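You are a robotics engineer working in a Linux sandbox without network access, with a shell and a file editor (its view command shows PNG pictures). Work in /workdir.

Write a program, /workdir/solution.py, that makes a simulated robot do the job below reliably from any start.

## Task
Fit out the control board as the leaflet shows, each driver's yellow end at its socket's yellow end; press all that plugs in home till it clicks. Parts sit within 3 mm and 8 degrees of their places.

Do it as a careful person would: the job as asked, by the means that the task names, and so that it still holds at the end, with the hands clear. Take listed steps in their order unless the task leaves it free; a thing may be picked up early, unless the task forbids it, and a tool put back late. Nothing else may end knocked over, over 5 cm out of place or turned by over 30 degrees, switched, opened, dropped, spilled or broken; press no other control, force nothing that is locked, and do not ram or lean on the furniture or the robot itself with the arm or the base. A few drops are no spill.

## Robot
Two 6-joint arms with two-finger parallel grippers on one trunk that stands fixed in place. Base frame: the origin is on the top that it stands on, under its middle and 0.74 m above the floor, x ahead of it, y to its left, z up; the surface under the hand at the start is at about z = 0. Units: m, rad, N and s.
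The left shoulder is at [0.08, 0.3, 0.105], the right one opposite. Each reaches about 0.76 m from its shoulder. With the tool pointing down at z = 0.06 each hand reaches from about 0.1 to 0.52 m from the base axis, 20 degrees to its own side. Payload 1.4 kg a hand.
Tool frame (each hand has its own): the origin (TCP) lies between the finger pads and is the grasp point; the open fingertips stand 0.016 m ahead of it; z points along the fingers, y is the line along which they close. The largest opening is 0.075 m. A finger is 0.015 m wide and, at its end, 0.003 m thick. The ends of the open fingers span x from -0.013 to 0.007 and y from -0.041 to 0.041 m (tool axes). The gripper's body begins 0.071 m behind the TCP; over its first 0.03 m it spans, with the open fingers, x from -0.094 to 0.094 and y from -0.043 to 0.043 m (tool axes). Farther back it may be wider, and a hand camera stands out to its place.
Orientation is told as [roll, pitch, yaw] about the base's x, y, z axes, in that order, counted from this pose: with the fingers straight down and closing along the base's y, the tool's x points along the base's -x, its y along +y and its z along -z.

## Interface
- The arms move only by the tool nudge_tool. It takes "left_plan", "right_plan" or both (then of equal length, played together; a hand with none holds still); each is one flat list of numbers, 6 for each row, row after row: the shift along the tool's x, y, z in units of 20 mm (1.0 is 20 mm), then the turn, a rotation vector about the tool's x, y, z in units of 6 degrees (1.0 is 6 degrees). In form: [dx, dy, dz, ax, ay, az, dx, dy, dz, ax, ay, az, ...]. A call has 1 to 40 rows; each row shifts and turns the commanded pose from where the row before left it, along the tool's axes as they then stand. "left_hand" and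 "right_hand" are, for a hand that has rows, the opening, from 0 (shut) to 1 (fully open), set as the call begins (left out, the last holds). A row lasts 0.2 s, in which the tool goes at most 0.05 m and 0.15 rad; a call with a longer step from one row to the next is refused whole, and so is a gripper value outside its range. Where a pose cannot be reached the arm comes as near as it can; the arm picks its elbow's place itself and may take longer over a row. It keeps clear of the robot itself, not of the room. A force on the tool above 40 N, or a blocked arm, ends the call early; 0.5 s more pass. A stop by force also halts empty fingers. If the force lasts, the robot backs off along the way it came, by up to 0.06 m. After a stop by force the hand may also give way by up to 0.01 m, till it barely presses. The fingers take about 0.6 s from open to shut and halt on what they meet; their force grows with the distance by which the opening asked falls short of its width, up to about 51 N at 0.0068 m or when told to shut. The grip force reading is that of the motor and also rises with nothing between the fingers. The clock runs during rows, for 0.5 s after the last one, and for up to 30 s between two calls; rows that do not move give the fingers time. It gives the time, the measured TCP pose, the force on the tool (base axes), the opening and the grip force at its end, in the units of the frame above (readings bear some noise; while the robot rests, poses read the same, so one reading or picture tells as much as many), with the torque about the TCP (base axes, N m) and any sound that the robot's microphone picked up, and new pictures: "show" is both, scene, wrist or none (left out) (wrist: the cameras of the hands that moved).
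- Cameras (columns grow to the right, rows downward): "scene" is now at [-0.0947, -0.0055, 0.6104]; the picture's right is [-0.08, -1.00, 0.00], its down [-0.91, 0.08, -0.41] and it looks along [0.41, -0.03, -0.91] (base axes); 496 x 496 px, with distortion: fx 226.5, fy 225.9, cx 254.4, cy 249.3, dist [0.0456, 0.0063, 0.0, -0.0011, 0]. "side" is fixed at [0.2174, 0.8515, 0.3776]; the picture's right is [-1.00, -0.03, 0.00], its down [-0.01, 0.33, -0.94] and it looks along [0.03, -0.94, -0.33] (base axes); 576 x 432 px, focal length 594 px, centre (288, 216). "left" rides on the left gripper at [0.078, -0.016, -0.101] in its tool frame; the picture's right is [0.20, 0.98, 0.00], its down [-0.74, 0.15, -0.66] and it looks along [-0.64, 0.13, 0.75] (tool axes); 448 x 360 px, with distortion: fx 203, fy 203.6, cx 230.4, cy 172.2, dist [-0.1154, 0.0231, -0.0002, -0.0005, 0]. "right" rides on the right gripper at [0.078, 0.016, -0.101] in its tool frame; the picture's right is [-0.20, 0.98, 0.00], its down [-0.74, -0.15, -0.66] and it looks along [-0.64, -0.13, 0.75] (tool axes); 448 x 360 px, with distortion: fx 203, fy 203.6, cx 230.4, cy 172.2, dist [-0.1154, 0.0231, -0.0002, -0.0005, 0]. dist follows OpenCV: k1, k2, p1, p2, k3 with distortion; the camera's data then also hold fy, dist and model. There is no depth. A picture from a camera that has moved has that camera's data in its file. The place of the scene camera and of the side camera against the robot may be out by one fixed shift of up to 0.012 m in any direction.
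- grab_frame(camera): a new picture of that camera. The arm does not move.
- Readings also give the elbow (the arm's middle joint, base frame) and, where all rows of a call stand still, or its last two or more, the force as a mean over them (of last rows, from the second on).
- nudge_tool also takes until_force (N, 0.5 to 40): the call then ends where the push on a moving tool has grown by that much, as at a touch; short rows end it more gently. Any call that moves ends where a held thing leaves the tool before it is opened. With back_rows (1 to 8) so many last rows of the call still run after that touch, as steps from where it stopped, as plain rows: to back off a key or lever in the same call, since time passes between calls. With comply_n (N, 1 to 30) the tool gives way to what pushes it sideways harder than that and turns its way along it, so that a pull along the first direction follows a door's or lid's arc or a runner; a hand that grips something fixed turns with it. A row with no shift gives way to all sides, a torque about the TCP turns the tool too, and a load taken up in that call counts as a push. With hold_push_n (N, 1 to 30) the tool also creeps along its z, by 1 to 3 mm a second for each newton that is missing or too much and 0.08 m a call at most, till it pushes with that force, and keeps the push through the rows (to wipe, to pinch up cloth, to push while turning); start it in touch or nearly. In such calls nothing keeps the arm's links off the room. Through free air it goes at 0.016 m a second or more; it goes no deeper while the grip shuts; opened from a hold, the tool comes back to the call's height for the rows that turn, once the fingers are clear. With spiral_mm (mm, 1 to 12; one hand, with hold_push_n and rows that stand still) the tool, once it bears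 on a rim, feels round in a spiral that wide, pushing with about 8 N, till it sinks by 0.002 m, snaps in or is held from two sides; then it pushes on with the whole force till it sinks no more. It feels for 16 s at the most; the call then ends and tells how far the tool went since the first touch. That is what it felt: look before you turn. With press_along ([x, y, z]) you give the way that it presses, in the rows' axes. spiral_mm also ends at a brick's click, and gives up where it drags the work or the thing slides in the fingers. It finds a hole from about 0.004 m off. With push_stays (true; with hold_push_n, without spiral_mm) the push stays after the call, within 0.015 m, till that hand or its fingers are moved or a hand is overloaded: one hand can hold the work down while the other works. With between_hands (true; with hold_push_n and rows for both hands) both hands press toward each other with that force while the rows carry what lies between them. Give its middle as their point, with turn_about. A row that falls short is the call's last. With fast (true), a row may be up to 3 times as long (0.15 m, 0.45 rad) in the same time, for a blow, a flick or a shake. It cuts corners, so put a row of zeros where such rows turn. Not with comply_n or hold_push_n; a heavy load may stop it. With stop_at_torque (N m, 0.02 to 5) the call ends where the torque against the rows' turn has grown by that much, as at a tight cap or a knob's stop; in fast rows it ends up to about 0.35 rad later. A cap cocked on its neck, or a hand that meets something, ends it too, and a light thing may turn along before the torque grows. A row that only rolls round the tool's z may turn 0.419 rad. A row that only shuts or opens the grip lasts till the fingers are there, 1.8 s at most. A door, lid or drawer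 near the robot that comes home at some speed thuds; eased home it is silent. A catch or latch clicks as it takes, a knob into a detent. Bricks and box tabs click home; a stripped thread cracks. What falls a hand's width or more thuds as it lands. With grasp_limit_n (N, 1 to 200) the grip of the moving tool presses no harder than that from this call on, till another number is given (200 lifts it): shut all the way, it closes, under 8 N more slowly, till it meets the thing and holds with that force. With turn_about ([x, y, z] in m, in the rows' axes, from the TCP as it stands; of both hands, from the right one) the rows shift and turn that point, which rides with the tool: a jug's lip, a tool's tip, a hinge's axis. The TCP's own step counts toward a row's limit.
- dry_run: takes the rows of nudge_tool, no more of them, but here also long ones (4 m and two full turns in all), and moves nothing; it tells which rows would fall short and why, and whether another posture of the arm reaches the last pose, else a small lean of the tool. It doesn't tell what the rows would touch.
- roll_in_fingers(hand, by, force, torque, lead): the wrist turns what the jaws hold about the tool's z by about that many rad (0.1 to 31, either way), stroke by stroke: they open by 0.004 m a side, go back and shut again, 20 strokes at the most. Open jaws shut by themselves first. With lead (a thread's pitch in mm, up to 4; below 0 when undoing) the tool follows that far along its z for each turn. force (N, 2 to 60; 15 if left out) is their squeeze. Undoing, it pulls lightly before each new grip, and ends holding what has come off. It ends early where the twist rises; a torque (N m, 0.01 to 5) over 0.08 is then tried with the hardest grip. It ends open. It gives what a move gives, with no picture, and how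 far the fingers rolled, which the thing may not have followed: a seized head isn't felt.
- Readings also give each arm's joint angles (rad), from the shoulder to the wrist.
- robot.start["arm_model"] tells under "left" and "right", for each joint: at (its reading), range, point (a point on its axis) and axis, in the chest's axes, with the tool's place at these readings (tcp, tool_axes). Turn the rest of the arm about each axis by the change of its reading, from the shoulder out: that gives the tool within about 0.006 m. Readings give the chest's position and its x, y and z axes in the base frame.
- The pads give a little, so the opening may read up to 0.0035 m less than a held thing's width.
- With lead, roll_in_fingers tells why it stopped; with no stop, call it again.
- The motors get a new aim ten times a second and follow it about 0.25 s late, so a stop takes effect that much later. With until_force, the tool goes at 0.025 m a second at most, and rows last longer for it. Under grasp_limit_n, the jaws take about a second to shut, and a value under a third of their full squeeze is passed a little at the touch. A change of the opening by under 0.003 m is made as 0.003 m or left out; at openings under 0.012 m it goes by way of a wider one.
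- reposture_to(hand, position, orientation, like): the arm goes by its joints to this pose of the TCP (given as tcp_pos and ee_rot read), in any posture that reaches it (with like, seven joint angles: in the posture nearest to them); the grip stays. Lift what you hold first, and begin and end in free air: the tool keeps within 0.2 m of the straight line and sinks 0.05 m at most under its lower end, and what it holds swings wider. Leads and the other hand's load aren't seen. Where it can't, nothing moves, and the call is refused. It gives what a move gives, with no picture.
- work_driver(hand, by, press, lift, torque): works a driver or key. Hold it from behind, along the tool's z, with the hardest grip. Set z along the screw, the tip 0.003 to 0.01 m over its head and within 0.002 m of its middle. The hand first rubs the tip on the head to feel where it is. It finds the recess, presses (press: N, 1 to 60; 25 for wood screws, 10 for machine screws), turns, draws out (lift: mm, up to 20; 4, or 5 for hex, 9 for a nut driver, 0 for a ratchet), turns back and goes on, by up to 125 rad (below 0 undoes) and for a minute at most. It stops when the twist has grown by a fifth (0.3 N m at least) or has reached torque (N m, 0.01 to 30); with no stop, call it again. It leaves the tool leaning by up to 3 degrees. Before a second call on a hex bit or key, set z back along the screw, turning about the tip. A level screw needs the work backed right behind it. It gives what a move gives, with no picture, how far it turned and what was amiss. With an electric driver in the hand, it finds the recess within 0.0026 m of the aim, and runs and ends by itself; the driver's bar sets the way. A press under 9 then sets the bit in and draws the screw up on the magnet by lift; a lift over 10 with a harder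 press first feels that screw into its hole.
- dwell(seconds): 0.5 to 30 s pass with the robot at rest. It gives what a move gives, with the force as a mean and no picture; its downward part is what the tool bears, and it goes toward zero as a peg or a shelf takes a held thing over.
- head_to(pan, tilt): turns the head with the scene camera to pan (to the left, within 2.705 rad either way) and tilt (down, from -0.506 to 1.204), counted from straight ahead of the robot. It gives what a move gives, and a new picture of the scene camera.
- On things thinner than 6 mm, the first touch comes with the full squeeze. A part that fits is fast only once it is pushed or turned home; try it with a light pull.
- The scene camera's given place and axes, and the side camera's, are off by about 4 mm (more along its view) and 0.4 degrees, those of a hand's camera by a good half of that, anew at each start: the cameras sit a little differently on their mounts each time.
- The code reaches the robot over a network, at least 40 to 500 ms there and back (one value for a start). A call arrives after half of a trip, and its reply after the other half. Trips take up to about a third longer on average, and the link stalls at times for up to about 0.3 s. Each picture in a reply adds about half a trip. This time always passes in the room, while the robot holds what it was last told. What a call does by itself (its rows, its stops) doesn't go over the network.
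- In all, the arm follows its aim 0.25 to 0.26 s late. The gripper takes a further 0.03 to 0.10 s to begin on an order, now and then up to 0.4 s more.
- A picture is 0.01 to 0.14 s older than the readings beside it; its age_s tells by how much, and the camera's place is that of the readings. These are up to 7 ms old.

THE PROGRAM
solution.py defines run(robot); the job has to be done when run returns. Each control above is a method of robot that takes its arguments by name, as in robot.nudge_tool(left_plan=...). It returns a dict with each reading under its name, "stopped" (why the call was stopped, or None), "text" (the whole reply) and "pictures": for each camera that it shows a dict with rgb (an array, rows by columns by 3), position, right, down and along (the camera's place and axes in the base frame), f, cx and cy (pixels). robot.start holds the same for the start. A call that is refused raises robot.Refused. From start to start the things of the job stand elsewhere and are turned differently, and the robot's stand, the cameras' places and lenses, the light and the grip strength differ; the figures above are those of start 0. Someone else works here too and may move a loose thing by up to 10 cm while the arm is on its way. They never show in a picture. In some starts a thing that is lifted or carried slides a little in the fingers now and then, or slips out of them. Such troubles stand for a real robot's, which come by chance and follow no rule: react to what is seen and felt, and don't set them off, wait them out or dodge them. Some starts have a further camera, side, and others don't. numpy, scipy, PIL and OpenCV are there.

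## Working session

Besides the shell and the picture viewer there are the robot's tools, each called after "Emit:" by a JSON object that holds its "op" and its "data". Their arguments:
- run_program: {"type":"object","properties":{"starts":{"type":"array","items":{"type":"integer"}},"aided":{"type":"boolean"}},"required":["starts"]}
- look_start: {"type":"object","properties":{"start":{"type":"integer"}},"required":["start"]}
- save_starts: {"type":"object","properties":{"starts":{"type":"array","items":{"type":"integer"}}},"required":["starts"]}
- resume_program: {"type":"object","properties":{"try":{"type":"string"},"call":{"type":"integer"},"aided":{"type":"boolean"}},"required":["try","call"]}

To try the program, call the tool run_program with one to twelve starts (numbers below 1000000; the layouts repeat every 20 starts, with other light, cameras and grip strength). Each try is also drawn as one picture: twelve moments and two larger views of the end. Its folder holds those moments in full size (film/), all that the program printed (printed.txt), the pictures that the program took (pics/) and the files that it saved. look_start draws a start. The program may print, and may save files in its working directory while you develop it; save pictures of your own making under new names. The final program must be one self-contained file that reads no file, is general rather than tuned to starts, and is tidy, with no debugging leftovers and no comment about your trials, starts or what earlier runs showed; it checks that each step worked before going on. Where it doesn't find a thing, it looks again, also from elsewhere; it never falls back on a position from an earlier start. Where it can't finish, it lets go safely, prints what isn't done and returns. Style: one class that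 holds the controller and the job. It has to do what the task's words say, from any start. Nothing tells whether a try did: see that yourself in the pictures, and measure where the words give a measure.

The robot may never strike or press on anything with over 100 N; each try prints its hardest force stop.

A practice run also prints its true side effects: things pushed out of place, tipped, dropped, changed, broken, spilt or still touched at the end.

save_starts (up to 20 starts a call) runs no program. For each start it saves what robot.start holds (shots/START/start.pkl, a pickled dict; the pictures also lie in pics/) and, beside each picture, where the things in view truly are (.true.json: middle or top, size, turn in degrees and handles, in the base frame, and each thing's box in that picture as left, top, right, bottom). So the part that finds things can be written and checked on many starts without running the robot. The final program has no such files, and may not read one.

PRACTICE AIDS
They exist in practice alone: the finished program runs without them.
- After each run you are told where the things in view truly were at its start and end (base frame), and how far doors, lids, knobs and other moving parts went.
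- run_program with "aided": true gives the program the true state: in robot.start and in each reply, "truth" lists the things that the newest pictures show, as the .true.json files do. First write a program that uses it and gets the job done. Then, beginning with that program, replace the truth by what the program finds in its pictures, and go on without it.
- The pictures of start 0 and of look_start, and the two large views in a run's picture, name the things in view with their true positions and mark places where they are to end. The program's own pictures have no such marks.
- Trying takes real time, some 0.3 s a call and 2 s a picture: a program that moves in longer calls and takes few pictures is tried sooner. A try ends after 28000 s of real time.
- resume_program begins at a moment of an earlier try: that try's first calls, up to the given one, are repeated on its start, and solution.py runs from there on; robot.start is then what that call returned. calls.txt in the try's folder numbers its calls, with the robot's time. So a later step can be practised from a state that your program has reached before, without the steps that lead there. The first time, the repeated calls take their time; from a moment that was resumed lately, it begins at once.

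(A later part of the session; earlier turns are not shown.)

```bash
cd /workdir; cat src/g_survey.py src/e_filter.py; cat dev/wrapper_some.py
```

```text
from f_motion import *

GROUNDS = [PAINT[name] for name in ('wood', 'grain', 'ply', 'paper')]
PLAN_X, PLAN_Y = np.meshgrid(*map(np.arange, PLAN_LOW, PLAN_HIGH, [PLAN_CELL] * 2))


class Job(Job):
    # ------------------------------------------------------------ looking round

    def snap(self, name):
        """A new picture from a camera at rest."""
        if name == 'scene':
            return self.view_of(name, self.robot.grab_frame(camera=name)['pictures'][name])
        return self.view_of(name, self.nudge(name, show='wrist')['pictures'][name])

    def plan(self, views, height, paints, grounds=GROUNDS):
        return plan_of([(view, self.camera(view)) for view in views], height, paints, grounds)

    def find_board(self, view):
        """Searches a whole picture for the control board; tells whether it was found."""
        paints, before = ['pcb', 'black', 'yellow', 'case'], (self.board.X, self.cov.copy())
        plan = self.plan([self.masked(view, things=[self.leaflet])], 0.046, paints)
        for _, X in plan_search(plan, self.board.shape, paints, np.arange(60) * np.pi / 30)[:4]:
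            self.place(self.board, X, ON_TABLE)
            if self.sight_large(self.board, view):
                return True
        self.board.X, self.cov = before
        return False

    def sight_board(self, view):
        """Measures the control board in a picture; if it has been moved, it is searched for and the step is given up."""
        seen = self.sight_large(self.board, view)
        if seen is False:
            before, scene = carry(self.board.X, self.board.shape.marks), view if view.name == 'scene' else self.snap('scene')
            if not self.sight_large(self.board, scene) and (self.find_board(scene) or self.find_board(view)):
                if norm(carry(self.board.X, self.board.shape.marks) - before).max() > 0.004:
                    self.trying = None
                    raise Setback('the control board has been moved')
        return seen

    def find_leaflet(self, view):
        plan = np.clip(3 * self.plan([self.masked(view, self.leaflet)], 0, ['paper'], GROUNDS[:3]), -1, 1)
        plan[PLAN_X < self.board.X[0, 3] + 0.06] = 0
        found = plan_search(np.concatenate([plan, -plan], -1), LEAFLET_FOOT, ['paper', 'wood'], np.radians(np.arange(-20, 21, 2)))
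        self.place(self.leaflet, shifted(found[0][1], -0.008 * X_AXIS), 0)

    def from_above(self, hand, spot):
        """A picture of a spot on the table from well above."""
        self.viewpoint(hand, np.array([*spot, 0.035]), 0.22, 0.32, lambda side, far: 4 * (1 - side[:, 2]) + 3 * far)
        return self.snap(hand)

    def overview(self, hand):
        """Pictures that cover a hand's side of the table; the arm is calibrated on the control board meanwhile."""
        views = [self.from_above(hand, self.board.X[:2, 3])]
        self.sight_board(views[0])
        for x, out in ((0.2, 0.17), (0.42, 0.2), (0.42, 0.38), (0.22, 0.38)):
            views.append(self.from_above(hand, self.rng.normal((x, self.board.X[1, 3] + SIDE[hand] * out), 0.01)))
            self.sight_large(self.board, views[-1])
        return [self.masked(view, things=[self.board, self.leaflet]) for view in views]

    def find_tray(self, hand, views):
        """Finds a parts board by its pink holders."""
        tray = self.trays[hand]
        plan = self.plan(views, 0.018, ['pink', 'ply'], [PAINT[name] for name in ('wood', 'grain', 'paper', 'orange', 'scarlet')])
        plan[..., 0] = 4 * np.maximum(plan[..., 0] - np.maximum(plan[..., 1], 0), -0.2)
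        plan[..., 1] = 0.3 * np.clip(plan[..., 1], -0.3, 0.3)
        plan[SIDE[hand] * (PLAN_Y - self.board.X[1, 3]) < 0] = 0
        found = plan_search(plan, tray.shape, ['pink', 'ply'], np.radians(np.arange(-120, -59, 2)))
        if tray.X is not None and norm(carry(found[0][1], tray.shape.marks) - carry(tray.X, tray.shape.marks)).max() > 0.025:
            self.forget_loose()
        self.place(tray, found[0][1], ON_TABLE)

    def forget_loose(self):
        for part in self.parts:
            if part.holder is None:
                part.X = None

    def fence_in(self, tall, spots=()):
        """Keeps the arms over the table, above a height while it is unknown what stands there, and off some spots."""
        y = self.board.X[1, 3] / MM
        walls = [block((-300, 900), (y - 900, y - 640), (0, 900)), block((-300, 900), (y + 640, y + 900), (0, 900))]
        walls += [block(span(spot[0] / MM, 28), span(spot[1] / MM, 28), (0, 45)) for spot in spots]
        self.fences = [(solid(walls + [block((130, 800), (-900, 900), (-10, tall / MM))]), np.eye(4))]

    def first_look(self):
        """Sets the cameras' colours and finds the control board and the leaflet; tells whether it could."""
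        for name in ('scene', *HANDS):
            self.balance(name, self.robot.start['pictures'][name])
        scene = self.view_of('scene', self.robot.start['pictures']['scene'])
        for pan, tilt in ((0, 1.0), (0.3, 1.1), (-0.3, 1.1), (0, 1.15)):
            if self.find_board(scene):
                self.find_leaflet(scene)
                return True
            scene = self.view_of('scene', self.robot.head_to(pan=pan, tilt=tilt)['pictures']['scene'])
        return False

    def survey(self):
        """Pictures of the whole table, in which the parts boards are found."""
        self.fence_in(0.065)
        for hand in HANDS:
            self.rest(hand)
        sweep = [self.masked(self.snap('scene'), things=[self.board, self.leaflet])]
        for hand in HANDS:
            views = self.overview(hand)
            mean = dict(self.reply['pictures'][hand], rgb=np.mean([view.rgb for view in views], 0) / self.gains[hand])
            self.sight_fingers(self.view_of(hand, mean))
            self.find_tray(hand, views + sweep[:1])
            for view in views:
                self.sight_large(self.trays[hand], view)
            sweep += views
            self.rest(hand)
        self.fence_in(0)
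        return sweep
from d_vision import *


# ---------------------------------------------------------------- the controller and the job

# Errors of an arm in the filter's state: joint offsets, their drift with posture, sag per N m, camera mount, base.
OFFSET, DRIFT, SAG, MOUNT, BASE = (np.arange(k, min(k + 6, 27)) for k in range(0, 27, 6))
DRIFT_SIZE = 0.0025
ARM_ERRORS = np.r_[np.radians([0.8, 0.7, 0.9, 4, 2.2, 3.2]), [DRIFT_SIZE] * 6, np.array([1, 1, 1.5, 3, 5, 5]) * 1e-3,
                   [0.0028] * 3, [0.003] * 3, [0.0025] * 3]
USUAL_SAG = np.array([0, 0.5, 1.5, 3.5, 2, 0]) * 1e-3
FIRST = {'left': 0, 'right': 27, 'scene': 54, 'things': 60}
ON_TABLE = scatter([0.01, 0.01, 1e-4], [5e-4, 5e-4, 0.05])


def arm_scatter(hand):
    """Covariance of an arm's errors: whatever its joints' offsets are, its readings are nearly right at home."""
    home = joints_for(hand, pose(DOWN, [0.4, 0.3 * SIDE[hand], 0.12]))[0]
    mix = np.diag(ARM_ERRORS)
    mix[BASE, :6] = (tool_at(hand, home) - tool_at(hand, home + mix[:6, :6] / 100))[:, :3, 3].T * 100
    return mix @ mix.T


class Setback(Exception):
    """A step did not work; the caller may try it again."""


class Job:
    """Holds what is known about the robot and the table, moves the arms and fits the parts."""

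    def setup(self, robot):
        self.robot = robot
        self.rng = np.random.default_rng(0)
        self.lenses, self.lens, self.gains, self.things, self.shunned = {}, {}, {}, [], []
        self.state = np.zeros(FIRST['things'])
        self.cov = np.diag(np.r_[np.zeros(FIRST['scene']), [0.008] * 3, [0.007] * 3] ** 2)
        for hand in HANDS:
            cells = slice(FIRST[hand], FIRST[hand] + len(ARM_ERRORS))
            self.cov[cells, cells] = arm_scatter(hand)
        self.mounts = {h: inv(tool_reading(robot.start, h)) @ camera_reading(robot.start['pictures'][h]) for h in HANDS}
        self.q, self.opening, self.aims, self.fences, self.hints, self.clicks, self.backer = {}, {}, {}, [], [], 0, None
        self.balls = {hand: hand_balls(hand, (0.006, 0.014, 0.035)) for hand in HANDS}
        self.close_balls = {hand: hand_balls(hand, (0.004, 0.016, 0.05)) for hand in HANDS}
        self.note(robot.start)
        self.board, self.leaflet = self.add('control board', board_shape()), self.add('leaflet', leaflet_shape())
        self.trays = {hand: self.add('parts board', parts_board_shape(hand)) for hand in HANDS}
        self.steps = leaflet_steps()
        self.parts = [self.add(step.shape.kind, step.shape) for step in self.steps]

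    # ------------------------------------------------------------ the filter

    def add(self, name, shape, **more):
        thing = Record(name=name, shape=shape, X=None, holder=None, cells=np.arange(6) + len(self.state), **more)
        self.state, self.cov = np.pad(self.state, (0, 6)), np.pad(self.cov, (0, 6))
        self.things.append(thing)
        return thing

    def place(self, thing, X, cov, holder=None):
        """Starts the estimate of a thing anew, in the frame of the table or of the hand or board that holds it."""
        thing.X, thing.holder = X, holder
        self.cov[thing.cells], self.cov[:, thing.cells] = 0, 0
        self.loosen(thing, cov)

    def loosen(self, thing, cov):
        self.cov[np.ix_(thing.cells, thing.cells)] += cov

    def note(self, reply):
        """Takes in the readings of a reply."""
        self.reply = reply
        self.clicks += any(sound in str(reply.get('heard')) for sound in ('snap', 'click'))
        for hand in HANDS:
            q = joints_for(hand, tool_reading(reply, hand))[0]
            moved = norm(q - self.q.get(hand, q))
            if moved > 0.002:
                kept, cells = 0.96 * np.exp(-moved / 0.8), FIRST[hand] + DRIFT
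                self.state[cells] *= kept
                self.cov[cells] *= kept
                self.cov[:, cells] *= kept
                self.cov[cells, cells] += (1 - kept ** 2) * DRIFT_SIZE ** 2
            self.q[hand], self.opening[hand] = q, reply[hand + '_gripper_width']

    def joint_errors(self, hand, q, state):
        e = state[..., FIRST[hand]:]
        return e[..., OFFSET] + e[..., DRIFT] + (e[..., SAG] + USUAL_SAG) * gravity_torques(hand, q)

    def links(self, hand, q, state=None):
        """Where the links and the tool truly are at these joint readings."""
        state = self.state if state is None else state
        return shifted(link_frames(hand, q + self.joint_errors(hand, q, state)), state[..., None, FIRST[hand] + BASE])

    def tool(self, hand, state=None):
        return self.links(hand, self.q[hand], state)[..., -1, :, :]

    def joints(self, hand, M):
        """The joint readings at which the tool truly is at these poses, and their room to the limits."""
        true, room = joints_for(hand, shifted(M, -self.state[FIRST[hand] + BASE]))
        q = true - self.joint_errors(hand, true - self.joint_errors(hand, true, self.state), self.state)
        return q, np.minimum(room, joint_room(q))

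    def mount(self, hand, state):
        return twist(state[..., FIRST[hand] + MOUNT], self.mounts[hand][:3, 3]) @ self.mounts[hand]

    def camera(self, view, state=None):
        """The frame in which a measurement is made: that of a picture's camera, or the control board's for a touch."""
        state = self.state if state is None else state
        if view is self.board:
            return self.where(self.board, state)
        if view.name == 'scene':
            return twist(state[..., FIRST['scene']:FIRST['things']], view.given[:3, 3]) @ view.given
        return self.links(view.name, view.q[view.name], state)[..., -1, :, :] @ self.mount(view.name, state)

    def where(self, thing, state=None):
        """A thing's pose in the base frame."""
        X = thing.X
        if state is not None and len(thing.cells):
            X = twist(state[..., thing.cells], carry(X, thing.shape.middle)) @ X
        if thing.holder is None:
            return X
        return (self.tool(thing.holder, state) if thing.holder in HANDS else self.where(self.board, state)) @ X

    def middle(self, thing):
        return carry(self.where(thing), thing.shape.middle)

    def belief(self, thing, view, state=None, pivot=None):
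        """A thing's pose as a camera should see it, how that depends on the state, and how sure it is."""
        state = self.state if state is None else state
        cells = np.unique(np.r_[:FIRST['things'], self.board.cells, thing.cells])
        states = np.tile(state, (len(cells) + 1, 1))
        states[np.arange(len(cells)) + 1, cells] += 1e-4
        X = inv(self.camera(view, states)) @ self.where(thing, states)
        pivot = carry(X[0], thing.shape.middle) if pivot is None else pivot
        J = np.zeros((6, len(state)))
        J[:, cells] = gap(X[1:], X[0], pivot).T / 1e-4
        return Record(X=X[0], pivot=pivot, J=J, cov=J @ self.cov @ J.T + 1e-10 * np.eye(6))

    def fuse(self, thing, view, fit, pivot):
        """Updates the whole state with the fit of one thing in one picture."""
        state = self.state
        for _ in range(3):
            belief = self.belief(thing, view, state, pivot)
            miss = gap(fit.X, belief.X, pivot) + belief.J @ (state - self.state)
            gain = self.cov @ belief.J.T @ np.linalg.inv(np.eye(6) + fit.info @ belief.cov)
            state = self.state + gain @ (fit.pull + fit.info @ miss)
        self.cov -= gain @ fit.info @ belief.J @ self.cov
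        self.state, self.cov = state, (self.cov + self.cov.T) / 2
        for other in self.things:
            if other.X is not None:
                other.X = twist(state[other.cells], carry(other.X, other.shape.middle)) @ other.X
            state[other.cells] = 0

    # ------------------------------------------------------------ pictures

    def view_of(self, name, picture):
        """A picture at full and at half size."""
        views, rgb = [], picture['rgb'].astype(F32) * self.gains.get(name, F32(1))
        for k in (1, 2):
            optics = (picture['f'] / k, picture.get('fy', picture['f']) / k, (picture['cx'] + 0.5) / k - 0.5,
                      (picture['cy'] + 0.5) / k - 0.5, tuple(picture.get('dist', [0] * 5)), rgb.shape[1::-1])
            if optics not in self.lenses:
                self.lenses[optics] = lens_of(*optics)
            views.append(Record(name=name, rgb=rgb, lens=self.lenses[optics], blur=0.65 if k == 1 else 0.4,
                                given=camera_reading(picture), q=dict(self.q), opening=dict(self.opening),
                                open=np.ones(rgb.shape[:2], F32)))
            rgb = halved(rgb)
        views[0].half, self.lens[name] = views[1], views[0].lens
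        return views[0]

    def balance(self, name, picture):
        """Sets a camera's colour gains so that the wood in its picture has its usual colour."""
        view = self.masked(self.view_of(name, picture))
        px, shown = plan_pixels(view, self.camera(view), 0)
        near = (shown > 0.99)[60:-60, 35:190]
        rgb = cv2.remap(view.rgb, px, None, cv2.INTER_LINEAR)[60:-60, 35:190][near]
        wood = rgb[(rgb[:, 0] > 1.05 * rgb[:, 1]) & (rgb[:, 1] > 1.1 * rgb[:, 2]) & (rgb[:, 0] > 70)]
        self.gains[name] = (np.array(PAINT['wood']) / np.median(wood, 0)).astype(F32)

    def masked(self, view, thing=None, things=None):
        """The view with what the robot and known things cover marked as not open."""
        others = self.others(view, thing, things)
        keys, _ = render(view.half.lens, np.array([(0, 0), view.half.lens.size]), BACKDROP, np.eye(4), others)
        covered = cv2.dilate((keys == 1).astype(np.uint8), np.ones((3, 3), np.uint8))
        view.open = 1 - cv2.resize(covered.astype(F32), view.lens.size)
        return view

    def arm_shapes(self, hand, view=None):
        """An arm and its hand as they stand now, or as they stood for a picture."""
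        frames = self.links(hand, (view or self).q[hand])
        return list(zip(ARM_SHAPES, frames)) + [(hand_shape(hand, (view or self).opening[hand]), frames[-1])]

    def others(self, view, thing=None, things=None):
        """What may hide a thing in a picture, in the camera's frame."""
        shapes = [(t.shape, shifted(self.where(t), -0.003 * Z_AXIS * (t in self.trays.values())))
                  for t in (self.things if things is None else things) if t is not thing and t.X is not None]
        shapes += self.arm_shapes('left', view) + self.arm_shapes('right', view)
        into = inv(self.camera(view))
        return [(shape, into @ X) for shape, X in shapes]

    def sight_fingers(self, view):
        """Learns how the camera sits on its hand from the fingers in its picture."""
        hand = view.name
        fingers = Record(shape=hand_shape(hand, self.opening[hand]), X=np.eye(4), holder=hand, cells=np.arange(0))
        belief = self.belief(fingers, view)
        fit = align(view.half, fingers.shape, belief.X, [], belief, [(4, 10), (2, 8), (0.8, 4)])
        fit = fit and align(view, fingers.shape, fit.X, [], belief, [(0, 6)])
        if fit:
            self.fuse(fingers, view, fit, belief.pivot)

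    def sight_large(self, thing, view):
        """Measures the control board or a parts board in a picture; tells whether it is there, or None if little shows."""
        belief, others, shape = self.belief(thing, view), self.others(view, thing), thing.shape
        px, J = flow(view.lens, carry(belief.X, shape.marks), belief.pivot)
        shown = in_picture(view.lens, px, 5) & (carry(belief.X, shape.marks)[:, 2] > 0.03)
        if shown.sum() < 3:
            return None
        doubt = np.sqrt(np.einsum('nij,jk,nik->n', J, belief.cov, J)[shown].max())
        X = belief.X
        if doubt > 3:
            X = lock(view.half, shape, X, others, belief.cov, belief.pivot, int(min(doubt + 3, 26)))[0]
        X, agree, tried = lock(view, shape, X, others, belief.cov + scatter(0.001, 0.005), belief.pivot, 8)
        seen = agree >= min(5, 1 + len(shape.marks) // 4, 3 if doubt < 4 and 2 * agree >= tried else 5)
        glimpsed = thing is self.board and 2 < tried <= 8 and doubt < 6
        if seen or glimpsed:
            fit = align(view, shape, X, others, belief, [(0, 4)]) if seen else align(view, shape, belief.X, others, belief, [(1, 5), (0, 5)])
        if not (seen or glimpsed) or not fit:
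            if thing is self.board: self.log('large-no', thing.name, view.name, 'doubt', doubt, 'agree', agree, tried)
            return False if tried > 8 else None
        miss = gap(fit.X, belief.X, belief.pivot)
        surprise = miss @ np.linalg.solve(belief.cov, miss)
        self.log('large', thing.name, view.name, 'doubt', doubt, 'agree', agree, tried, 'cost', fit.cost, 'miss', miss * 1e3, 'chi', surprise)
        if not seen and (fit.cost > 1.25 or surprise > 8):
            return False
        self.loosen(thing, ON_TABLE / 10 * (surprise > 15))
        self.fuse(thing, view, fit, belief.pivot)
        return seen or None

    def log(self, *words):
        print(*[np.round(w, 2) if isinstance(w, (float, np.ndarray, np.floating)) else w for w in words], flush=True)
import sys,os,shutil
if not os.path.exists('src'): shutil.copytree('/workdir/src','src',ignore=shutil.ignore_patterns('__pycache__'))
sys.path[:0]=['/workdir/dev']
from rec import *
sys.path.insert(0,os.path.abspath('src'))
from l_job import *
import resource
ONLY=[10]
class Enough(BaseException): pass
def run(robot):
    cv2.setNumThreads(1); robot=Recorder(robot); j=Job(); j.setup(robot); logger(j); shower(j); events(j); fit=j.fit; log=j.log; n=[0]
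    def fit_saved(step):
        if step.part is None:
            save(j,f'job_{robot.n}.pkl'); j.log('STEP',step.name); fit(step)
    def counted(*w):
        log(*w); n[0]+=w[0]=='SETBACK'
        if w[0]=='SETBACK' and not isinstance(w[1],Setback): import traceback; log('BUG',traceback.format_exc())
        if n[0]>6 or j.reply['time_s']>900 or os.path.exists('/workdir/STOP'): raise Enough
    j.fit=fit_saved; j.log=counted
    try:
        j.first_look()
        for k in ONLY: j.fit(j.steps[k])
        for h in HANDS: j.attempt(j.clear_away,h)
    except Enough: print('cut short')
    save(j,'job_end.pkl')
    print('cpu %d s, %d MB'%(time.process_time(),resource.getrusage(0).ru_maxrss/1024))
```

View /workdir/v/looks.png

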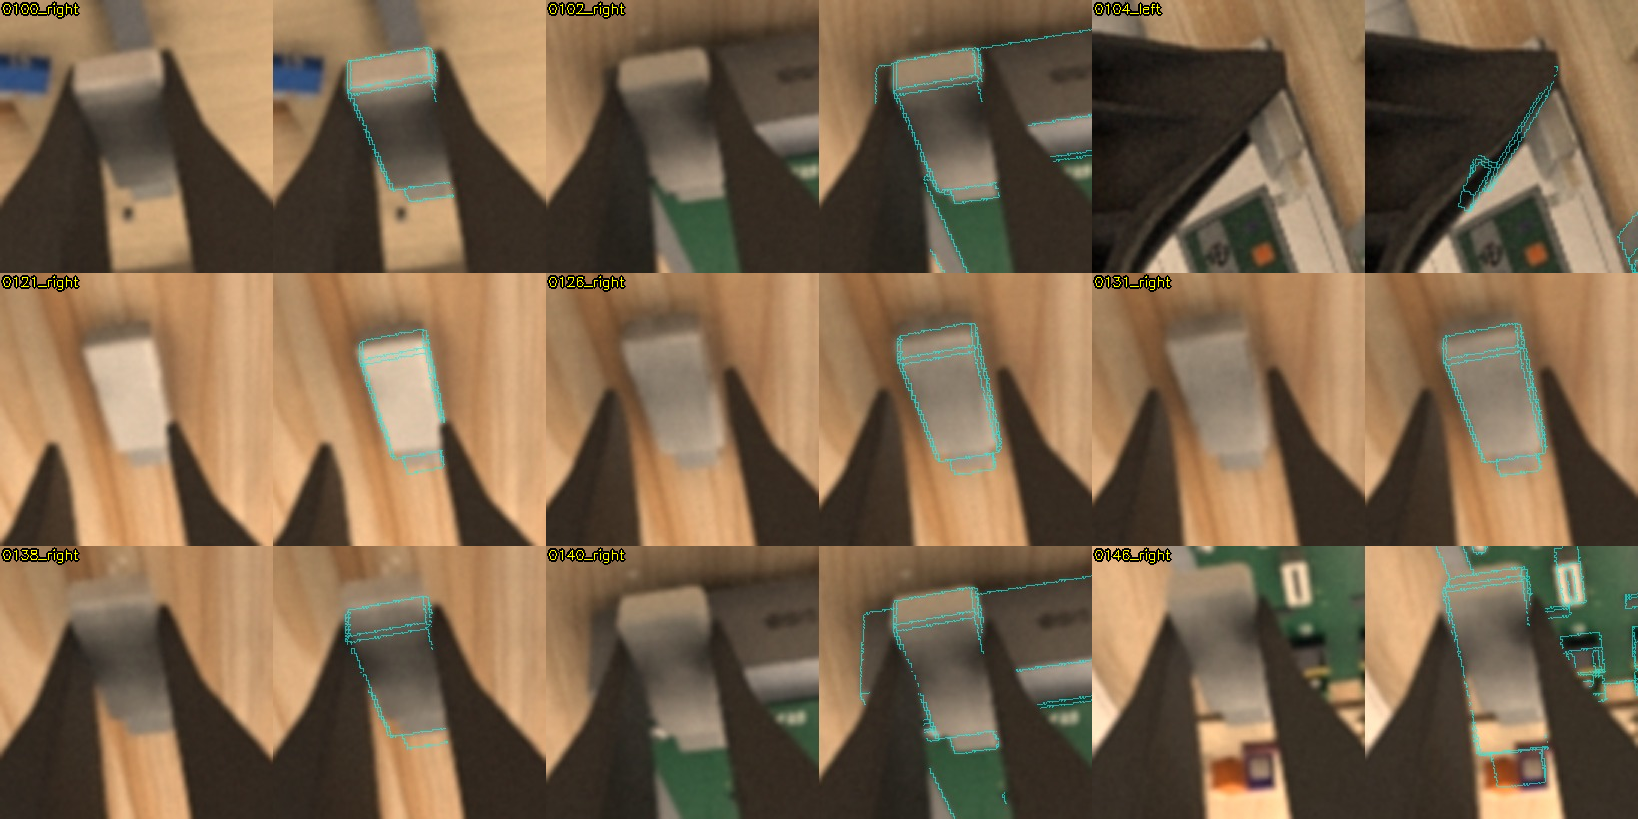

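```bash
cd /workdir; grep -n "def trace" -A62 src/d_vision.py; grep -h "part stick \(left\|right\) .* wide\|part relay \(left\|right\) .* wide" runs/024*/notes.txt runs/023*/notes.txt | cut -c1-220 | head -60
```

```text
220:def trace(view, shape, others, belief, rng):
221-    """The pose within the belief at which a shape's outline lies best on the picture's edges, whatever its shading."""
222-    look, firmness, best, cov = traits(view.rgb), np.linalg.inv(belief.cov), np.zeros(6), 2 * belief.cov
223-    for soft, count in ((1.5, 2400), (1.0, 1200), (0.6, 1000), (0.4, 800), (0.4, 800)):
224-        points, normals = outline(view.lens, shape, twist(best, belief.pivot) @ belief.X, others)
225-        length = len(points) / 2
226-        if length < 20:
227-            return None
228-        points, normals = points[::len(points) // 150 + 1], normals[::len(points) // 150 + 1]
229-        tries = np.r_[[best], rng.multivariate_normal(best, cov, count, method='eigh')]
230-        px = pixels(view.lens, carry(twist(tries, belief.pivot) @ belief.X, points)).astype(F32)
231-        slope = sum(cv2.remap(slope, px, None, cv2.INTER_LINEAR) * n[:, None]
232-                    for slope, n in zip(np.gradient(blur(look, soft), axis=(1, 0)), normals.T.astype(F32)))
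233-        strength = np.log1p((slope * slope).sum(-1) / 4)
234-        score = strength.mean(1) - 0.01 * (tries @ firmness * tries).sum(1)
235-        top = np.argsort(-score)[:count // 40]
236-        best = tries[top[0]]
237-        cov = (tries[top] - best).T @ (tries[top] - best) / len(top) + belief.cov / 500
238-    X = twist(tries[top[:5]].mean(0), belief.pivot) @ belief.X
239-    J = np.einsum('ni,nij->nj', normals, flow(view.lens, carry(X, points), belief.pivot)[1])
240-    weight = np.minimum(strength[top[0]] / 4, 1) ** 2 / len(points) / (0.15 ** 2 + 4 / length)
241-    return Record(X=X, score=score[top[0]], length=length, info=J.T * weight @ J, pull=np.zeros(6))
242-
243-
244-def peak_offset(before, at, after):
245-    return (before - after) / (2 * (before - 2 * at + after) - 1e-9)
246-
247-
248-def lock(view, shape, X, others, cov, pivot, reach):
249-    """Moves a large shape onto the picture by matching patches round its marks; also tells how many of how many agree."""
250-    lens = view.lens
251-    keys, _ = render(lens, np.array([(0, 0), lens.size]), shape, X, others)
252-    colours = shape.colours * np.array([1 if k[1] in (5, -1) else 0.6 for k in shape.keys], F32)[:, None]
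253-    hidden, want = halved((keys == 1).astype(F32)), traits(blur(halved(colours[keys]), 0.8))
254-    have = cv2.copyMakeBorder(traits(blur(view.rgb, 0.5)), *[reach] * 4, cv2.BORDER_REPLICATE)
255-    marks, found, tried = carry(X, shape.marks), [], 0
256-    for mark, px in zip(marks, pixels(lens, marks)):
257-        if mark[2] < 0.03 or not in_picture(lens, px, 3):
258-            continue
259-        window = window_of(lens, mark[None], np.clip(0.015 * lens.f / mark[2], 5, 22))
260-        if crop(hidden, window).mean() > 0.1:
261-            continue
262-        tried += 1
263-        match = cv2.matchTemplate(crop(have, window + [[0], [2 * reach]]), crop(want, window), cv2.TM_CCOEFF_NORMED)
264-        j, i = np.unravel_index(match.argmax(), match.shape)
265-        if match[j, i] > 0.4 and 0 < i < 2 * reach and 0 < j < 2 * reach:
266-            offset = i + peak_offset(*match[j, i - 1:i + 2]), j + peak_offset(*match[j - 1:j + 2, i])
267-            found.append([*mark, *(px + offset - reach)])
268-    if len(found) < 3:
269-        return X, 0, tried
270-    marks, seen = np.hsplit(np.array(found), [3])
271-    px, J = flow(lens, marks, pivot)
272-    firmness = np.linalg.inv(cov)
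273-    picks = np.random.default_rng(0).random((150, len(marks))).argsort()[:, :3]
274-    At = J[picks].reshape(-1, 6, 6).transpose(0, 2, 1)
275-    steps = np.linalg.solve(At @ At.transpose(0, 2, 1) + firmness, At @ (seen - px)[picks].reshape(-1, 6, 1))[..., 0]
276-    error = ((seen - px - np.einsum('nij,kj->kni', J, steps)) ** 2).sum(-1)
277-    step = steps[np.argmin(np.minimum(error, 6).sum(1) + 0.3 * (steps @ firmness * steps).sum(1))]
278-    for _ in range(5):
279-        px, J = flow(lens, carry(twist(step, pivot), marks), pivot)
280-        error = ((seen - px) ** 2).sum(-1)
281-        Jw = J / (1 + error[:, None, None] / 1.5) ** 2
282-        step += np.linalg.solve(np.einsum('nij,nik->jk', Jw, J) + firmness,
291 104 part stick right left wide True area 481 colour -1.05 values [2.37 2.54 2.7 ] miss [-14.64   7.61   6.02  84.44 -86.6  907.81] odds 138.76
364 140 part stick right right wide True area 1148 colour -0.31 values [2.39 2.68] miss [ -1.34  -3.9   -2.65 -63.7    9.36  48.14] odds 17.04
377 146 part stick right right wide True area 1294 colour -0.5 values [2.44 2.56 2.62] miss [  -0.36    6.42  -10.87 -543.49   71.75   95.9 ] odds 28.55
456 185 part stick right left wide True area 469 colour -0.11 values [1.83 2.51] miss [ -3.17  -1.67   0.53 -16.48 -86.55 -79.36] odds 12.67
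530 226 part stick right left wide True area 638 colour -0.19 values [2.14 2.35] miss [  -7.08   -2.24   -1.99 -184.23 -396.68  897.25] odds 194.88
546 230 part stick right right wide True area 512 colour -0.58 values [0.82 1.51 1.57] miss [   3.61    7.61    9.85  318.86 -128.29 -118.88] odds 36.37
460 183 part stick right right wide True area 1094 colour -0.66 values [3.23 3.48] miss [   0.74    1.14    2.29 -157.11   62.54    7.43] odds 3.45
792 429 part stick right right wide True area 1101 colour -0.41 values [3.1  3.29 3.46] miss [  -0.62   -1.56    2.13 -134.94   24.49   20.27] odds 2.94
810 442 part stick right left wide True area 476 colour -0.11 values [2.46 2.83] miss [ -3.89  -0.63   0.47 -20.65  -4.18  22.27] odds 22.21
880 481 part stick right left wide True area 1016 colour -0.06 values [2.31 2.5 ] miss [  0.9    1.64   2.62 -11.8   13.06   7.26] odds -1.37
276 104 part stick right left wide True area 580 colour 1.07 values [3.34 2.81 3.84] miss [ 0.47 -1.2   1.15 -9.41 -6.31  9.81] odds -2.85
290 117 part stick left left wide True area 820 colour 0.78 values [3.47 3.65] miss [ 0.06  1.08  2.29 -2.84 -0.42 11.06] odds -1.39
315 126 part stick left right wide True area 703 colour -0.37 values [1.96 1.98 2.04] miss [ -0.33  -0.75  -2.45 -50.73  10.93  10.26] odds -0.68
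370 145 part stick right left wide True area 545 colour 0.48 values [3.7  3.72] miss [ -0.01  -1.31   0.63   1.91 -13.55  14.27] odds -2.89
426 179 part stick right right wide True area 1127 colour -0.4 values [2.42 2.05 2.51] miss [ 1.5  11.56  0.8   3.78 -7.35  9.54] odds 19.02
456 193 part stick right left wide True area 518 colour 1.4 values [2.11 2.37 2.38] miss [  3.5    7.68   6.14 -15.52 -40.27   2.27] odds 6.35
281 123 part stick right right wide True area 1964 colour -0.58 values [2.8  2.97] miss [ -0.16   1.49  -0.75 155.14 -37.42  -3.94] odds 3.6
438 216 part stick left left wide True area 655 colour -0.62 values [2.58 2.61 3.3 ] miss [ -0.    -0.28   2.22 -22.12 -16.54  21.5 ] odds -2.83
287 122 part stick left right wide True area 1327 colour 1.3 values [3.46 3.69] miss [ 0.29  0.31  1.66 -1.99 -4.26  3.23] odds -1.58
298 106 part stick right left wide True area 3467 colour 0.17 values [2.86 3.54] miss [ -0.55   0.14  -0.34   1.82 -22.45 -14.7 ] odds -2.11
363 141 part stick left right wide True area 625 colour -0.32 values [2.98 2.92 3.  ] miss [  0.16   9.02   0.1   25.2    1.16 146.07] odds 42.44
389 156 part stick left left wide True area 1793 colour 1.18 values [3.72 3.97 4.04] miss [-1.01  7.12 -2.43 98.67 16.   25.88] odds 26.4
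1483 876 part relay left left wide True area 2501 colour 1.85 values [4.04 4.16] miss [ -0.08  -1.49   4.74 -55.65  -0.8    3.93] odds -1.79
1494 880 part relay left right wide True area 4916 colour 1.41 values [4.48 4.54] miss [   0.75   -0.76    1.53   21.03 -105.99  -91.82] odds -0.52
1502 883 part relay left right wide True area 1351 colour 2.2 values [3.73 3.85] miss [  0.45  -1.34   0.96   6.93  -2.01 -18.81] odds -0.96
1508 888 part relay left right wide True area 1607 colour 2.02 values [3.84 3.82 3.9 ] miss [ 0.1  -0.62  1.1  21.69  5.32  6.15] odds -4.48
1526 902 part relay right left wide True area 712 colour 1.55 values [4.48 4.4  4.6 ] miss [ -0.38  -0.92  -0.98 -30.16  52.94 -23.99] odds -2.65
1786 1081 part stick right right wide True area 1242 colour -0.18 values [2.06 1.94 2.07] miss [ 0.23 -0.26  2.21  4.35  2.58  0.41] odds -2.22
1792 1083 part stick right right wide True area 1230 colour -0.15 values [2.69 2.88 2.91] miss [   0.54    2.4    -0.51 -146.1    67.66   32.92] odds 9.52
1798 1085 part stick right left wide True area 494 colour -0.49 values [1.47 3.3 ] miss [ -10.61    4.97   -4.4  -310.13 -189.75  711.66] odds 90.29
1813 1089 part stick right right wide True area 1945 colour -0.75 values [1.63 1.64 1.65] miss [   1.68    6.81   -1.72 -217.99   31.      1.  ] odds 3.54
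1819 1091 part stick right left wide True area 1379 colour 0.52 values [2.11 2.86] miss [ -5.71  -6.2   12.06 130.85 138.98 172.18] odds 2.4
1940 1145 part stick right left wide True area 1078 colour -0.12 values [3.5  3.51] miss [  0.4    0.9    0.91  20.1   41.42 -60.52] odds -1.77
1633 943 part relay left right wide True area 5909 colour 1.34 values [4.85 4.91 4.96] miss [ -0.85  -2.44   1.66   8.87 -36.57 -48.54] odds -1.66
1638 946 part relay left right wide True area 1155 colour 1.84 values [4.56 4.56] miss [ -0.7    0.33   1.72  20.27 -22.89 -44.17] odds -2.61
1644 951 part relay left right wide True area 1415 colour 1.54 values [4.45 4.54 4.56] miss [ -0.54  -0.42   2.61   9.73 -27.57 -33.43] odds -3.74
1660 964 part relay right right wide True area 2210 colour 1.3 values [4.45 4.46 4.51] miss [ 0.23 -0.71  4.6  37.89  6.47 -9.75] odds -1.94
1670 968 part relay right right wide True area 2186 colour 1.66 values [4.26 4.27 4.32] miss [ 0.03 -0.36  3.18 37.56 -4.16 -4.64] odds -3.97
1808 1064 part stick right left wide True area 908 colour -0.41 values [2.57 2.52 2.69] miss [ -1.05  -1.81   1.13 -37.33   5.88 -35.38] odds -1.27
1856 1091 part stick left right wide True area 604 colour -0.61 values [2.52 2.52] miss [ 0.62  0.42  0.69 23.52 -2.7   0.33] odds -3.94
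1869 1094 part relay left left wide True area 2212 colour 1.34 values [3.29 3.31 3.4 ] miss [  0.13  -0.49   4.6  -11.58 -11.35  -1.81] odds -2.38
1876 1096 part relay left left wide True area 2211 colour 0.76 values [3.3  3.33 3.36] miss [  0.01  -0.39   4.58  -7.42 -10.55   2.09] odds -4.38
1880 1098 part relay left right wide True area 1920 colour 1.76 values [4.15 4.26] miss [  0.33  -1.35   1.67 -58.41 -39.89 -30.69] odds -2.34
1888 1101 part relay left right wide True area 1545 colour 1.14 values [4.2  4.27 4.32] miss [   0.34    0.43    1.52 -162.6    10.18   26.97] odds 0.79
1899 1111 part relay left right wide True area 1953 colour 1.1 values [4.09 4.09 4.13] miss [   1.36   -0.89    4.44 -332.07   20.29   39.18] odds 3.94
1910 1116 part relay left left wide True area 2021 colour 1.12 values [2.89 3.03] miss [   0.24   -3.05    5.52 -356.63  -56.98  -45.9 ] odds 5.6
1922 1121 part relay left right wide True area 1399 colour 1.25 values [4.09 4.15 4.23] miss [   0.47    0.06    4.03 -369.32   58.96   47.61] odds 1.32
1928 1126 part relay left right wide True area 1674 colour 1.3 values [3.76 3.7  3.79] miss [ -0.08  -1.54  -0.23 204.21 -22.78 -21.4 ] odds -0.19
1931 1128 part relay left right wide True area 1720 colour 1.22 values [3.91 4.01] miss [   0.33    0.47    3.86 -585.56   57.42   59.89] odds 14.13
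1942 1136 part relay right right wide True area 1975 colour 1.16 values [3.2  3.57] miss [ -0.4    0.26  -3.09 483.04 -63.22 -52.42] odds 11.81
1963 1142 part relay right left wide True area 4536 colour 1.34 values [2.84 2.87] miss [  0.89   0.68   2.53 -19.99  28.49 -16.06] odds -2.88
1974 1150 part relay right left wide True area 1605 colour 1.86 values [3.22 3.22] miss [ 0.66 -0.85  0.8  31.38 10.53  5.18] odds -3.81
1980 1155 part relay right left wide True area 1614 colour 1.87 values [3.32 3.23 3.38] miss [-0.02 -0.55  0.54 37.55  1.8   0.13] odds -5.29
1987 1161 part relay left left wide True area 2416 colour 1.75 values [3.16 3.13 3.24] miss [ 0.15  0.21  1.24 53.6  -0.98  4.  ] odds -2.27
2000 1165 part relay left left wide True area 2414 colour 1.31 values [3.52 3.59] miss [ -0.01  -0.27   2.53  29.56  13.36 -13.79] odds -3.99
2005 1167 part relay left right wide True area 4844 colour 1.38 values [4.11 4.14 4.18] miss [ -0.96  -2.78   0.89  31.48  11.73 -33.49] odds -1.2
2292 1369 part stick right right wide True area 1174 colour 0.07 values [2.69 2.83 3.04] miss [   0.77    2.49    1.18 -191.74   58.48   16.64] odds 26.1
2342 1400 part stick right left wide True area 1344 colour 0.03 values [2.43 2.92] miss [  3.6    0.78   4.15 113.84 -13.35 -92.15] odds 18.95
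2354 1408 part stick right left wide True area 531 colour -0.83 values [2.31 2.33] miss [ -10.69    3.52   -3.38  -31.35   13.97 -104.48] odds 62.05
2379 1423 part stick right right wide True area 1121 colour 0.43 values [1.58 2.76 2.81] miss [  -0.57   -7.72    0.67 -168.45   63.88   10.82] odds 23.05
```

```bash
cd /workdir/dev; cat rec.py | head -150; cat dry.py
```

```text
import os; os.environ["OPENBLAS_NUM_THREADS"]="1"
import sys,pickle,time; sys.path[:0]=['/workdir/src','/workdir/dev']
import numpy as np
np.set_printoptions(precision=2,suppress=True,linewidth=200)
class Recorder:
    def __init__(s,robot):
        s.robot=robot; s.start=robot.start; s.Refused=robot.Refused; s.f=open('log.pkl','wb'); s.n=0; os.path.exists('src') or os.system('mkdir -p src; cp /workdir/src/*.py src/'); s.put('start',{},robot.start)
    def put(s,*a): pickle.dump(a,s.f); s.f.flush()
    def __getattr__(s,name):
        def call(**kw):
            r=getattr(s.robot,name)(**kw); s.n+=1; s.put(name,kw,r); return r
        return call
def load(run):
    out=[]
    with open(f'/workdir/runs/{run}/log.pkl','rb') as f:
        while True:
            try: out.append(pickle.load(f))
            except Exception: return out
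def logger(j,name='notes.txt'):
    f=open(name,'w')
    def log(*w): print('%.0f'%j.reply.get('time_s',0),getattr(j.robot,'n',0),*[np.round(x,2) if isinstance(x,(float,np.ndarray,np.floating)) else x for x in w],file=f,flush=True)
    j.log=log
def save(j,path):
    d={k:v for k,v in vars(j).items() if k not in('robot','log','lenses','lens','shown','fit')+EVENTS}; d['reply']={k:v for k,v in j.reply.items() if k!='pictures'}
    S=[(t.shape,t.shape.stencils,t.shape.grasps) for t in j.things]
    for sh,*_ in S: sh.stencils=sh.grasps=None
    pickle.dump(d,open(path,'wb'))
    for sh,st,gr in S: sh.stencils,sh.grasps=st,gr
def restore(cls,path,robot=None):
    j=cls(); vars(j).update(pickle.load(open(path,'rb'))); j.robot=robot; j.lenses={}; j.lens={}; vars(j).setdefault('shunned',[])
    for s in j.steps: vars(s).setdefault('shifts',0)
    run=os.path.dirname(path)
    with open(run+'/log.pkl','rb') as f: st=pickle.load(f)[2]
    if 'pictures' in st and hasattr(j,'view_of'):
        for h in st['pictures']:
            if h!='side': j.view_of(h,st['pictures'][h])
    return j
class Replay:
    """Feeds recorded replies back, from call number first on."""
    class Refused(Exception): pass
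    class End(BaseException): pass
    def __init__(s,run,first=0): s.L=load(run); s.start=s.L[0][2]; s.n=first
    def __getattr__(s,name):
        def call(**kw):
            s.n+=1
            if s.n>=len(s.L) or s.L[s.n][0]!=name or set(s.L[s.n][1])!=set(kw): raise Replay.End(s.n)
            return s.L[s.n][2]
        return call
def shower(j):
    """Saves a zoomed overlay for each look."""
    import cv2; from mont import overlay,zoom; from d_vision import window_of,carry,inv,crop
    os.makedirs('look',exist_ok=True)
    def shown(view,part):
        if part.X is None: return
        m=carry(inv(j.camera(view)),j.middle(part)); w=window_of(view.lens,m[None],45 if part.shape.radius<.05 else 180)
        if np.diff(w,axis=0).min()<10: return
        f=3 if part.shape.radius<.05 else 1
        im=np.hstack([zoom(np.clip(crop(view.rgb,w),0,255).astype(np.uint8),f),overlay(j,view,[part,j.board],f,w)])
        cv2.imwrite('look/%04d_%s.jpg'%(j.robot.n,view.name),im[...,::-1],[1,92])
    j.shown=shown
def events(j,path='events.pkl'):
    """Records estimator events for passive replays."""
    f=open(path,'wb')
    def wrap(name):
        inner=getattr(j,name)
        def call(*a):
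            b=[('part',j.parts.index(x)) if any(x is p for p in j.parts) else x for x in a]
            pickle.dump((j.robot.n+(name=='look'),name,b),f); f.flush(); return inner(*a)
        setattr(j,name,call)
    for name in EVENTS:
        if hasattr(j,name): wrap(name)
EVENTS=('look','attach','bear','release')
def stream(path):
    out=[]
    with open(path,'rb') as f:
        while True:
            try: out.append(pickle.load(f))
            except Exception: return out
def passive(cls,run,first,last=10**9,each=None,log=None):
    L=load(run); j=restore(cls,f'/workdir/runs/{run}/job_{first}.pkl'); E=stream(f'/workdir/runs/{run}/events.pkl'); from a_geometry import Record
    j.robot=Record(n=first); j.log=log or (lambda *a:None); j.snap=lambda h:j.view_of(h,j.reply['pictures'][h]); j.sight_board=lambda v:j.sight_large(j.board,v)
    if each: each(j)
    for n in range(first+1,min(last+1,len(L))):
        j.robot.n=n
        if L[n][0]=='nudge_tool': j.note(L[n][2])
        for m,name,a in E:
            if m==n: getattr(j,name)(*[j.parts[x[1]] if isinstance(x,tuple) and x[0]=='part' else x for x in a])
    return j
def rerun(run,first,hook,own=True):
    """Runs the run's own code again on its recorded replies, from a saved job on; hook(j,*words) gets the log."""
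    if own: sys.path.insert(0,f'/workdir/runs/{run}/src')
    import l_job,cv2; cv2.setNumThreads(1)
    j=restore(l_job.Job,f'/workdir/runs/{run}/job_{first}.pkl',Replay(run,first)); j.log=lambda *w:hook(j,*w)
    name=[l.split(None,3)[3].strip() for l in open(f'/workdir/runs/{run}/notes.txt',errors='ignore') if l.split()[1:3] in ([str(first),'STEP'],[str(first),'ACT'])][-1]
    j.reply=j.robot.L[first][2]; k=[s.name for s in j.steps].index(name)
    try:
        for s in j.steps[k:]+j.steps: j.fit(s)
    except Replay.End as e: print('replay ends',e)
    return j
"""Planning-only run: true poses, no pictures, presses always click."""
from fake import *
import importlib,time,traceback,runpy
if os.environ.get('BUILT'): globals().update(runpy.run_path(os.environ['BUILT']))
else: from l_job import *
cv2.setNumThreads(1)
def dry(n,seed=0,verbose=False):
    f=Fake(n,seed); j=Job(); j.setup(f); j.rng=np.random.default_rng(seed); j.state[:54]=f.j.state[:54]; f.picture=lambda name:None; out=[]
    def log(*w):
        if w[0]=='SETBACK':
            out.append('X(%s)'%str(w[1])[4:34])
            if not isinstance(w[1],Setback): traceback.print_exc()
        if w[0]=='PLAN': out.append(''.join(h[0] for h in w[3]).upper()+('%.0f'%w[2] if w[2]>6 else ''))
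        if verbose: print(*w)
    j.log=log; T={t.name:t for t in f.j.things}; j.place(j.board,T['control board'].X,0)
    j.balance('scene',f.st['pictures']['scene']); j.find_leaflet(j.view_of('scene',f.st['pictures']['scene']))
    for h in HANDS: j.view_of(h,f.st['pictures'][h])
    for t in f.j.things:
        if t.name=='parts board': j.place(j.trays['left' if t.X[1,3]>j.board.X[1,3] else 'right'],t.X,0)
    free=[t for t in f.j.things if hasattr(t.shape,'kind') and getattr(t.shape,'plug',None)]; twin={}
    for p in j.parts:
        t=[t for t in free if t.shape.kind==p.shape.kind and t.shape.colour==p.shape.colour]
        if t: free.remove(t[0]); twin[id(p)]=t[0]
    def find(shape):
        for p in j.parts:
            if p.X is None and id(p) in twin:
                t=twin[id(p)]; X=f.j.where(t); t.X,t.holder=X,None; j.lay(p,X); t.X=p.X
        if not any(p.shape is shape and p.X is not None and p.holder is None for p in j.parts): raise Setback('not in the truth')
    def look(hand,part):
        j.nudge(hand); t=twin[id(part)]
        if part.holder in HANDS and t.holder==part.holder: part.X=t.X.copy()
        return Record(board=True,part=True)
    def push(part,travel,forces):
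        j.slide(part.holder,shifted(j.tool(part.holder),-j.where(part)[:3,2]*(travel if forces[-1]<6 else part.shape.plug-.001)))
        j.clicks+=forces[-1]>6 and part.shape.kind!='bridge'
    j.find_parts,j.look,j.push,j.press,j.snap,j.sight_board=find,look,push,lambda *a:None,lambda h:None,lambda v:True
    j.first_look=lambda:True; j.fence_in(0); fit=j.fit
    def fit2(step):
        if step.part is None: out.append('|'+step.name.split()[0][:4]); fit(step)
    j.fit=fit2; t0=time.process_time()
    import io,contextlib
    with contextlib.redirect_stdout(sys.stdout if verbose else io.StringIO()): j.work()
    print(n,'undone',[s.name for s in j.steps if s.part is None],'sim %d cpu %d'%(f.t,time.process_time()-t0),' '.join(out)[:900],flush=True)
if __name__=='__main__':
    for n in sys.argv[1:]: dry(int(n)%20,int(n)//20,bool(os.environ.get('V')))
```

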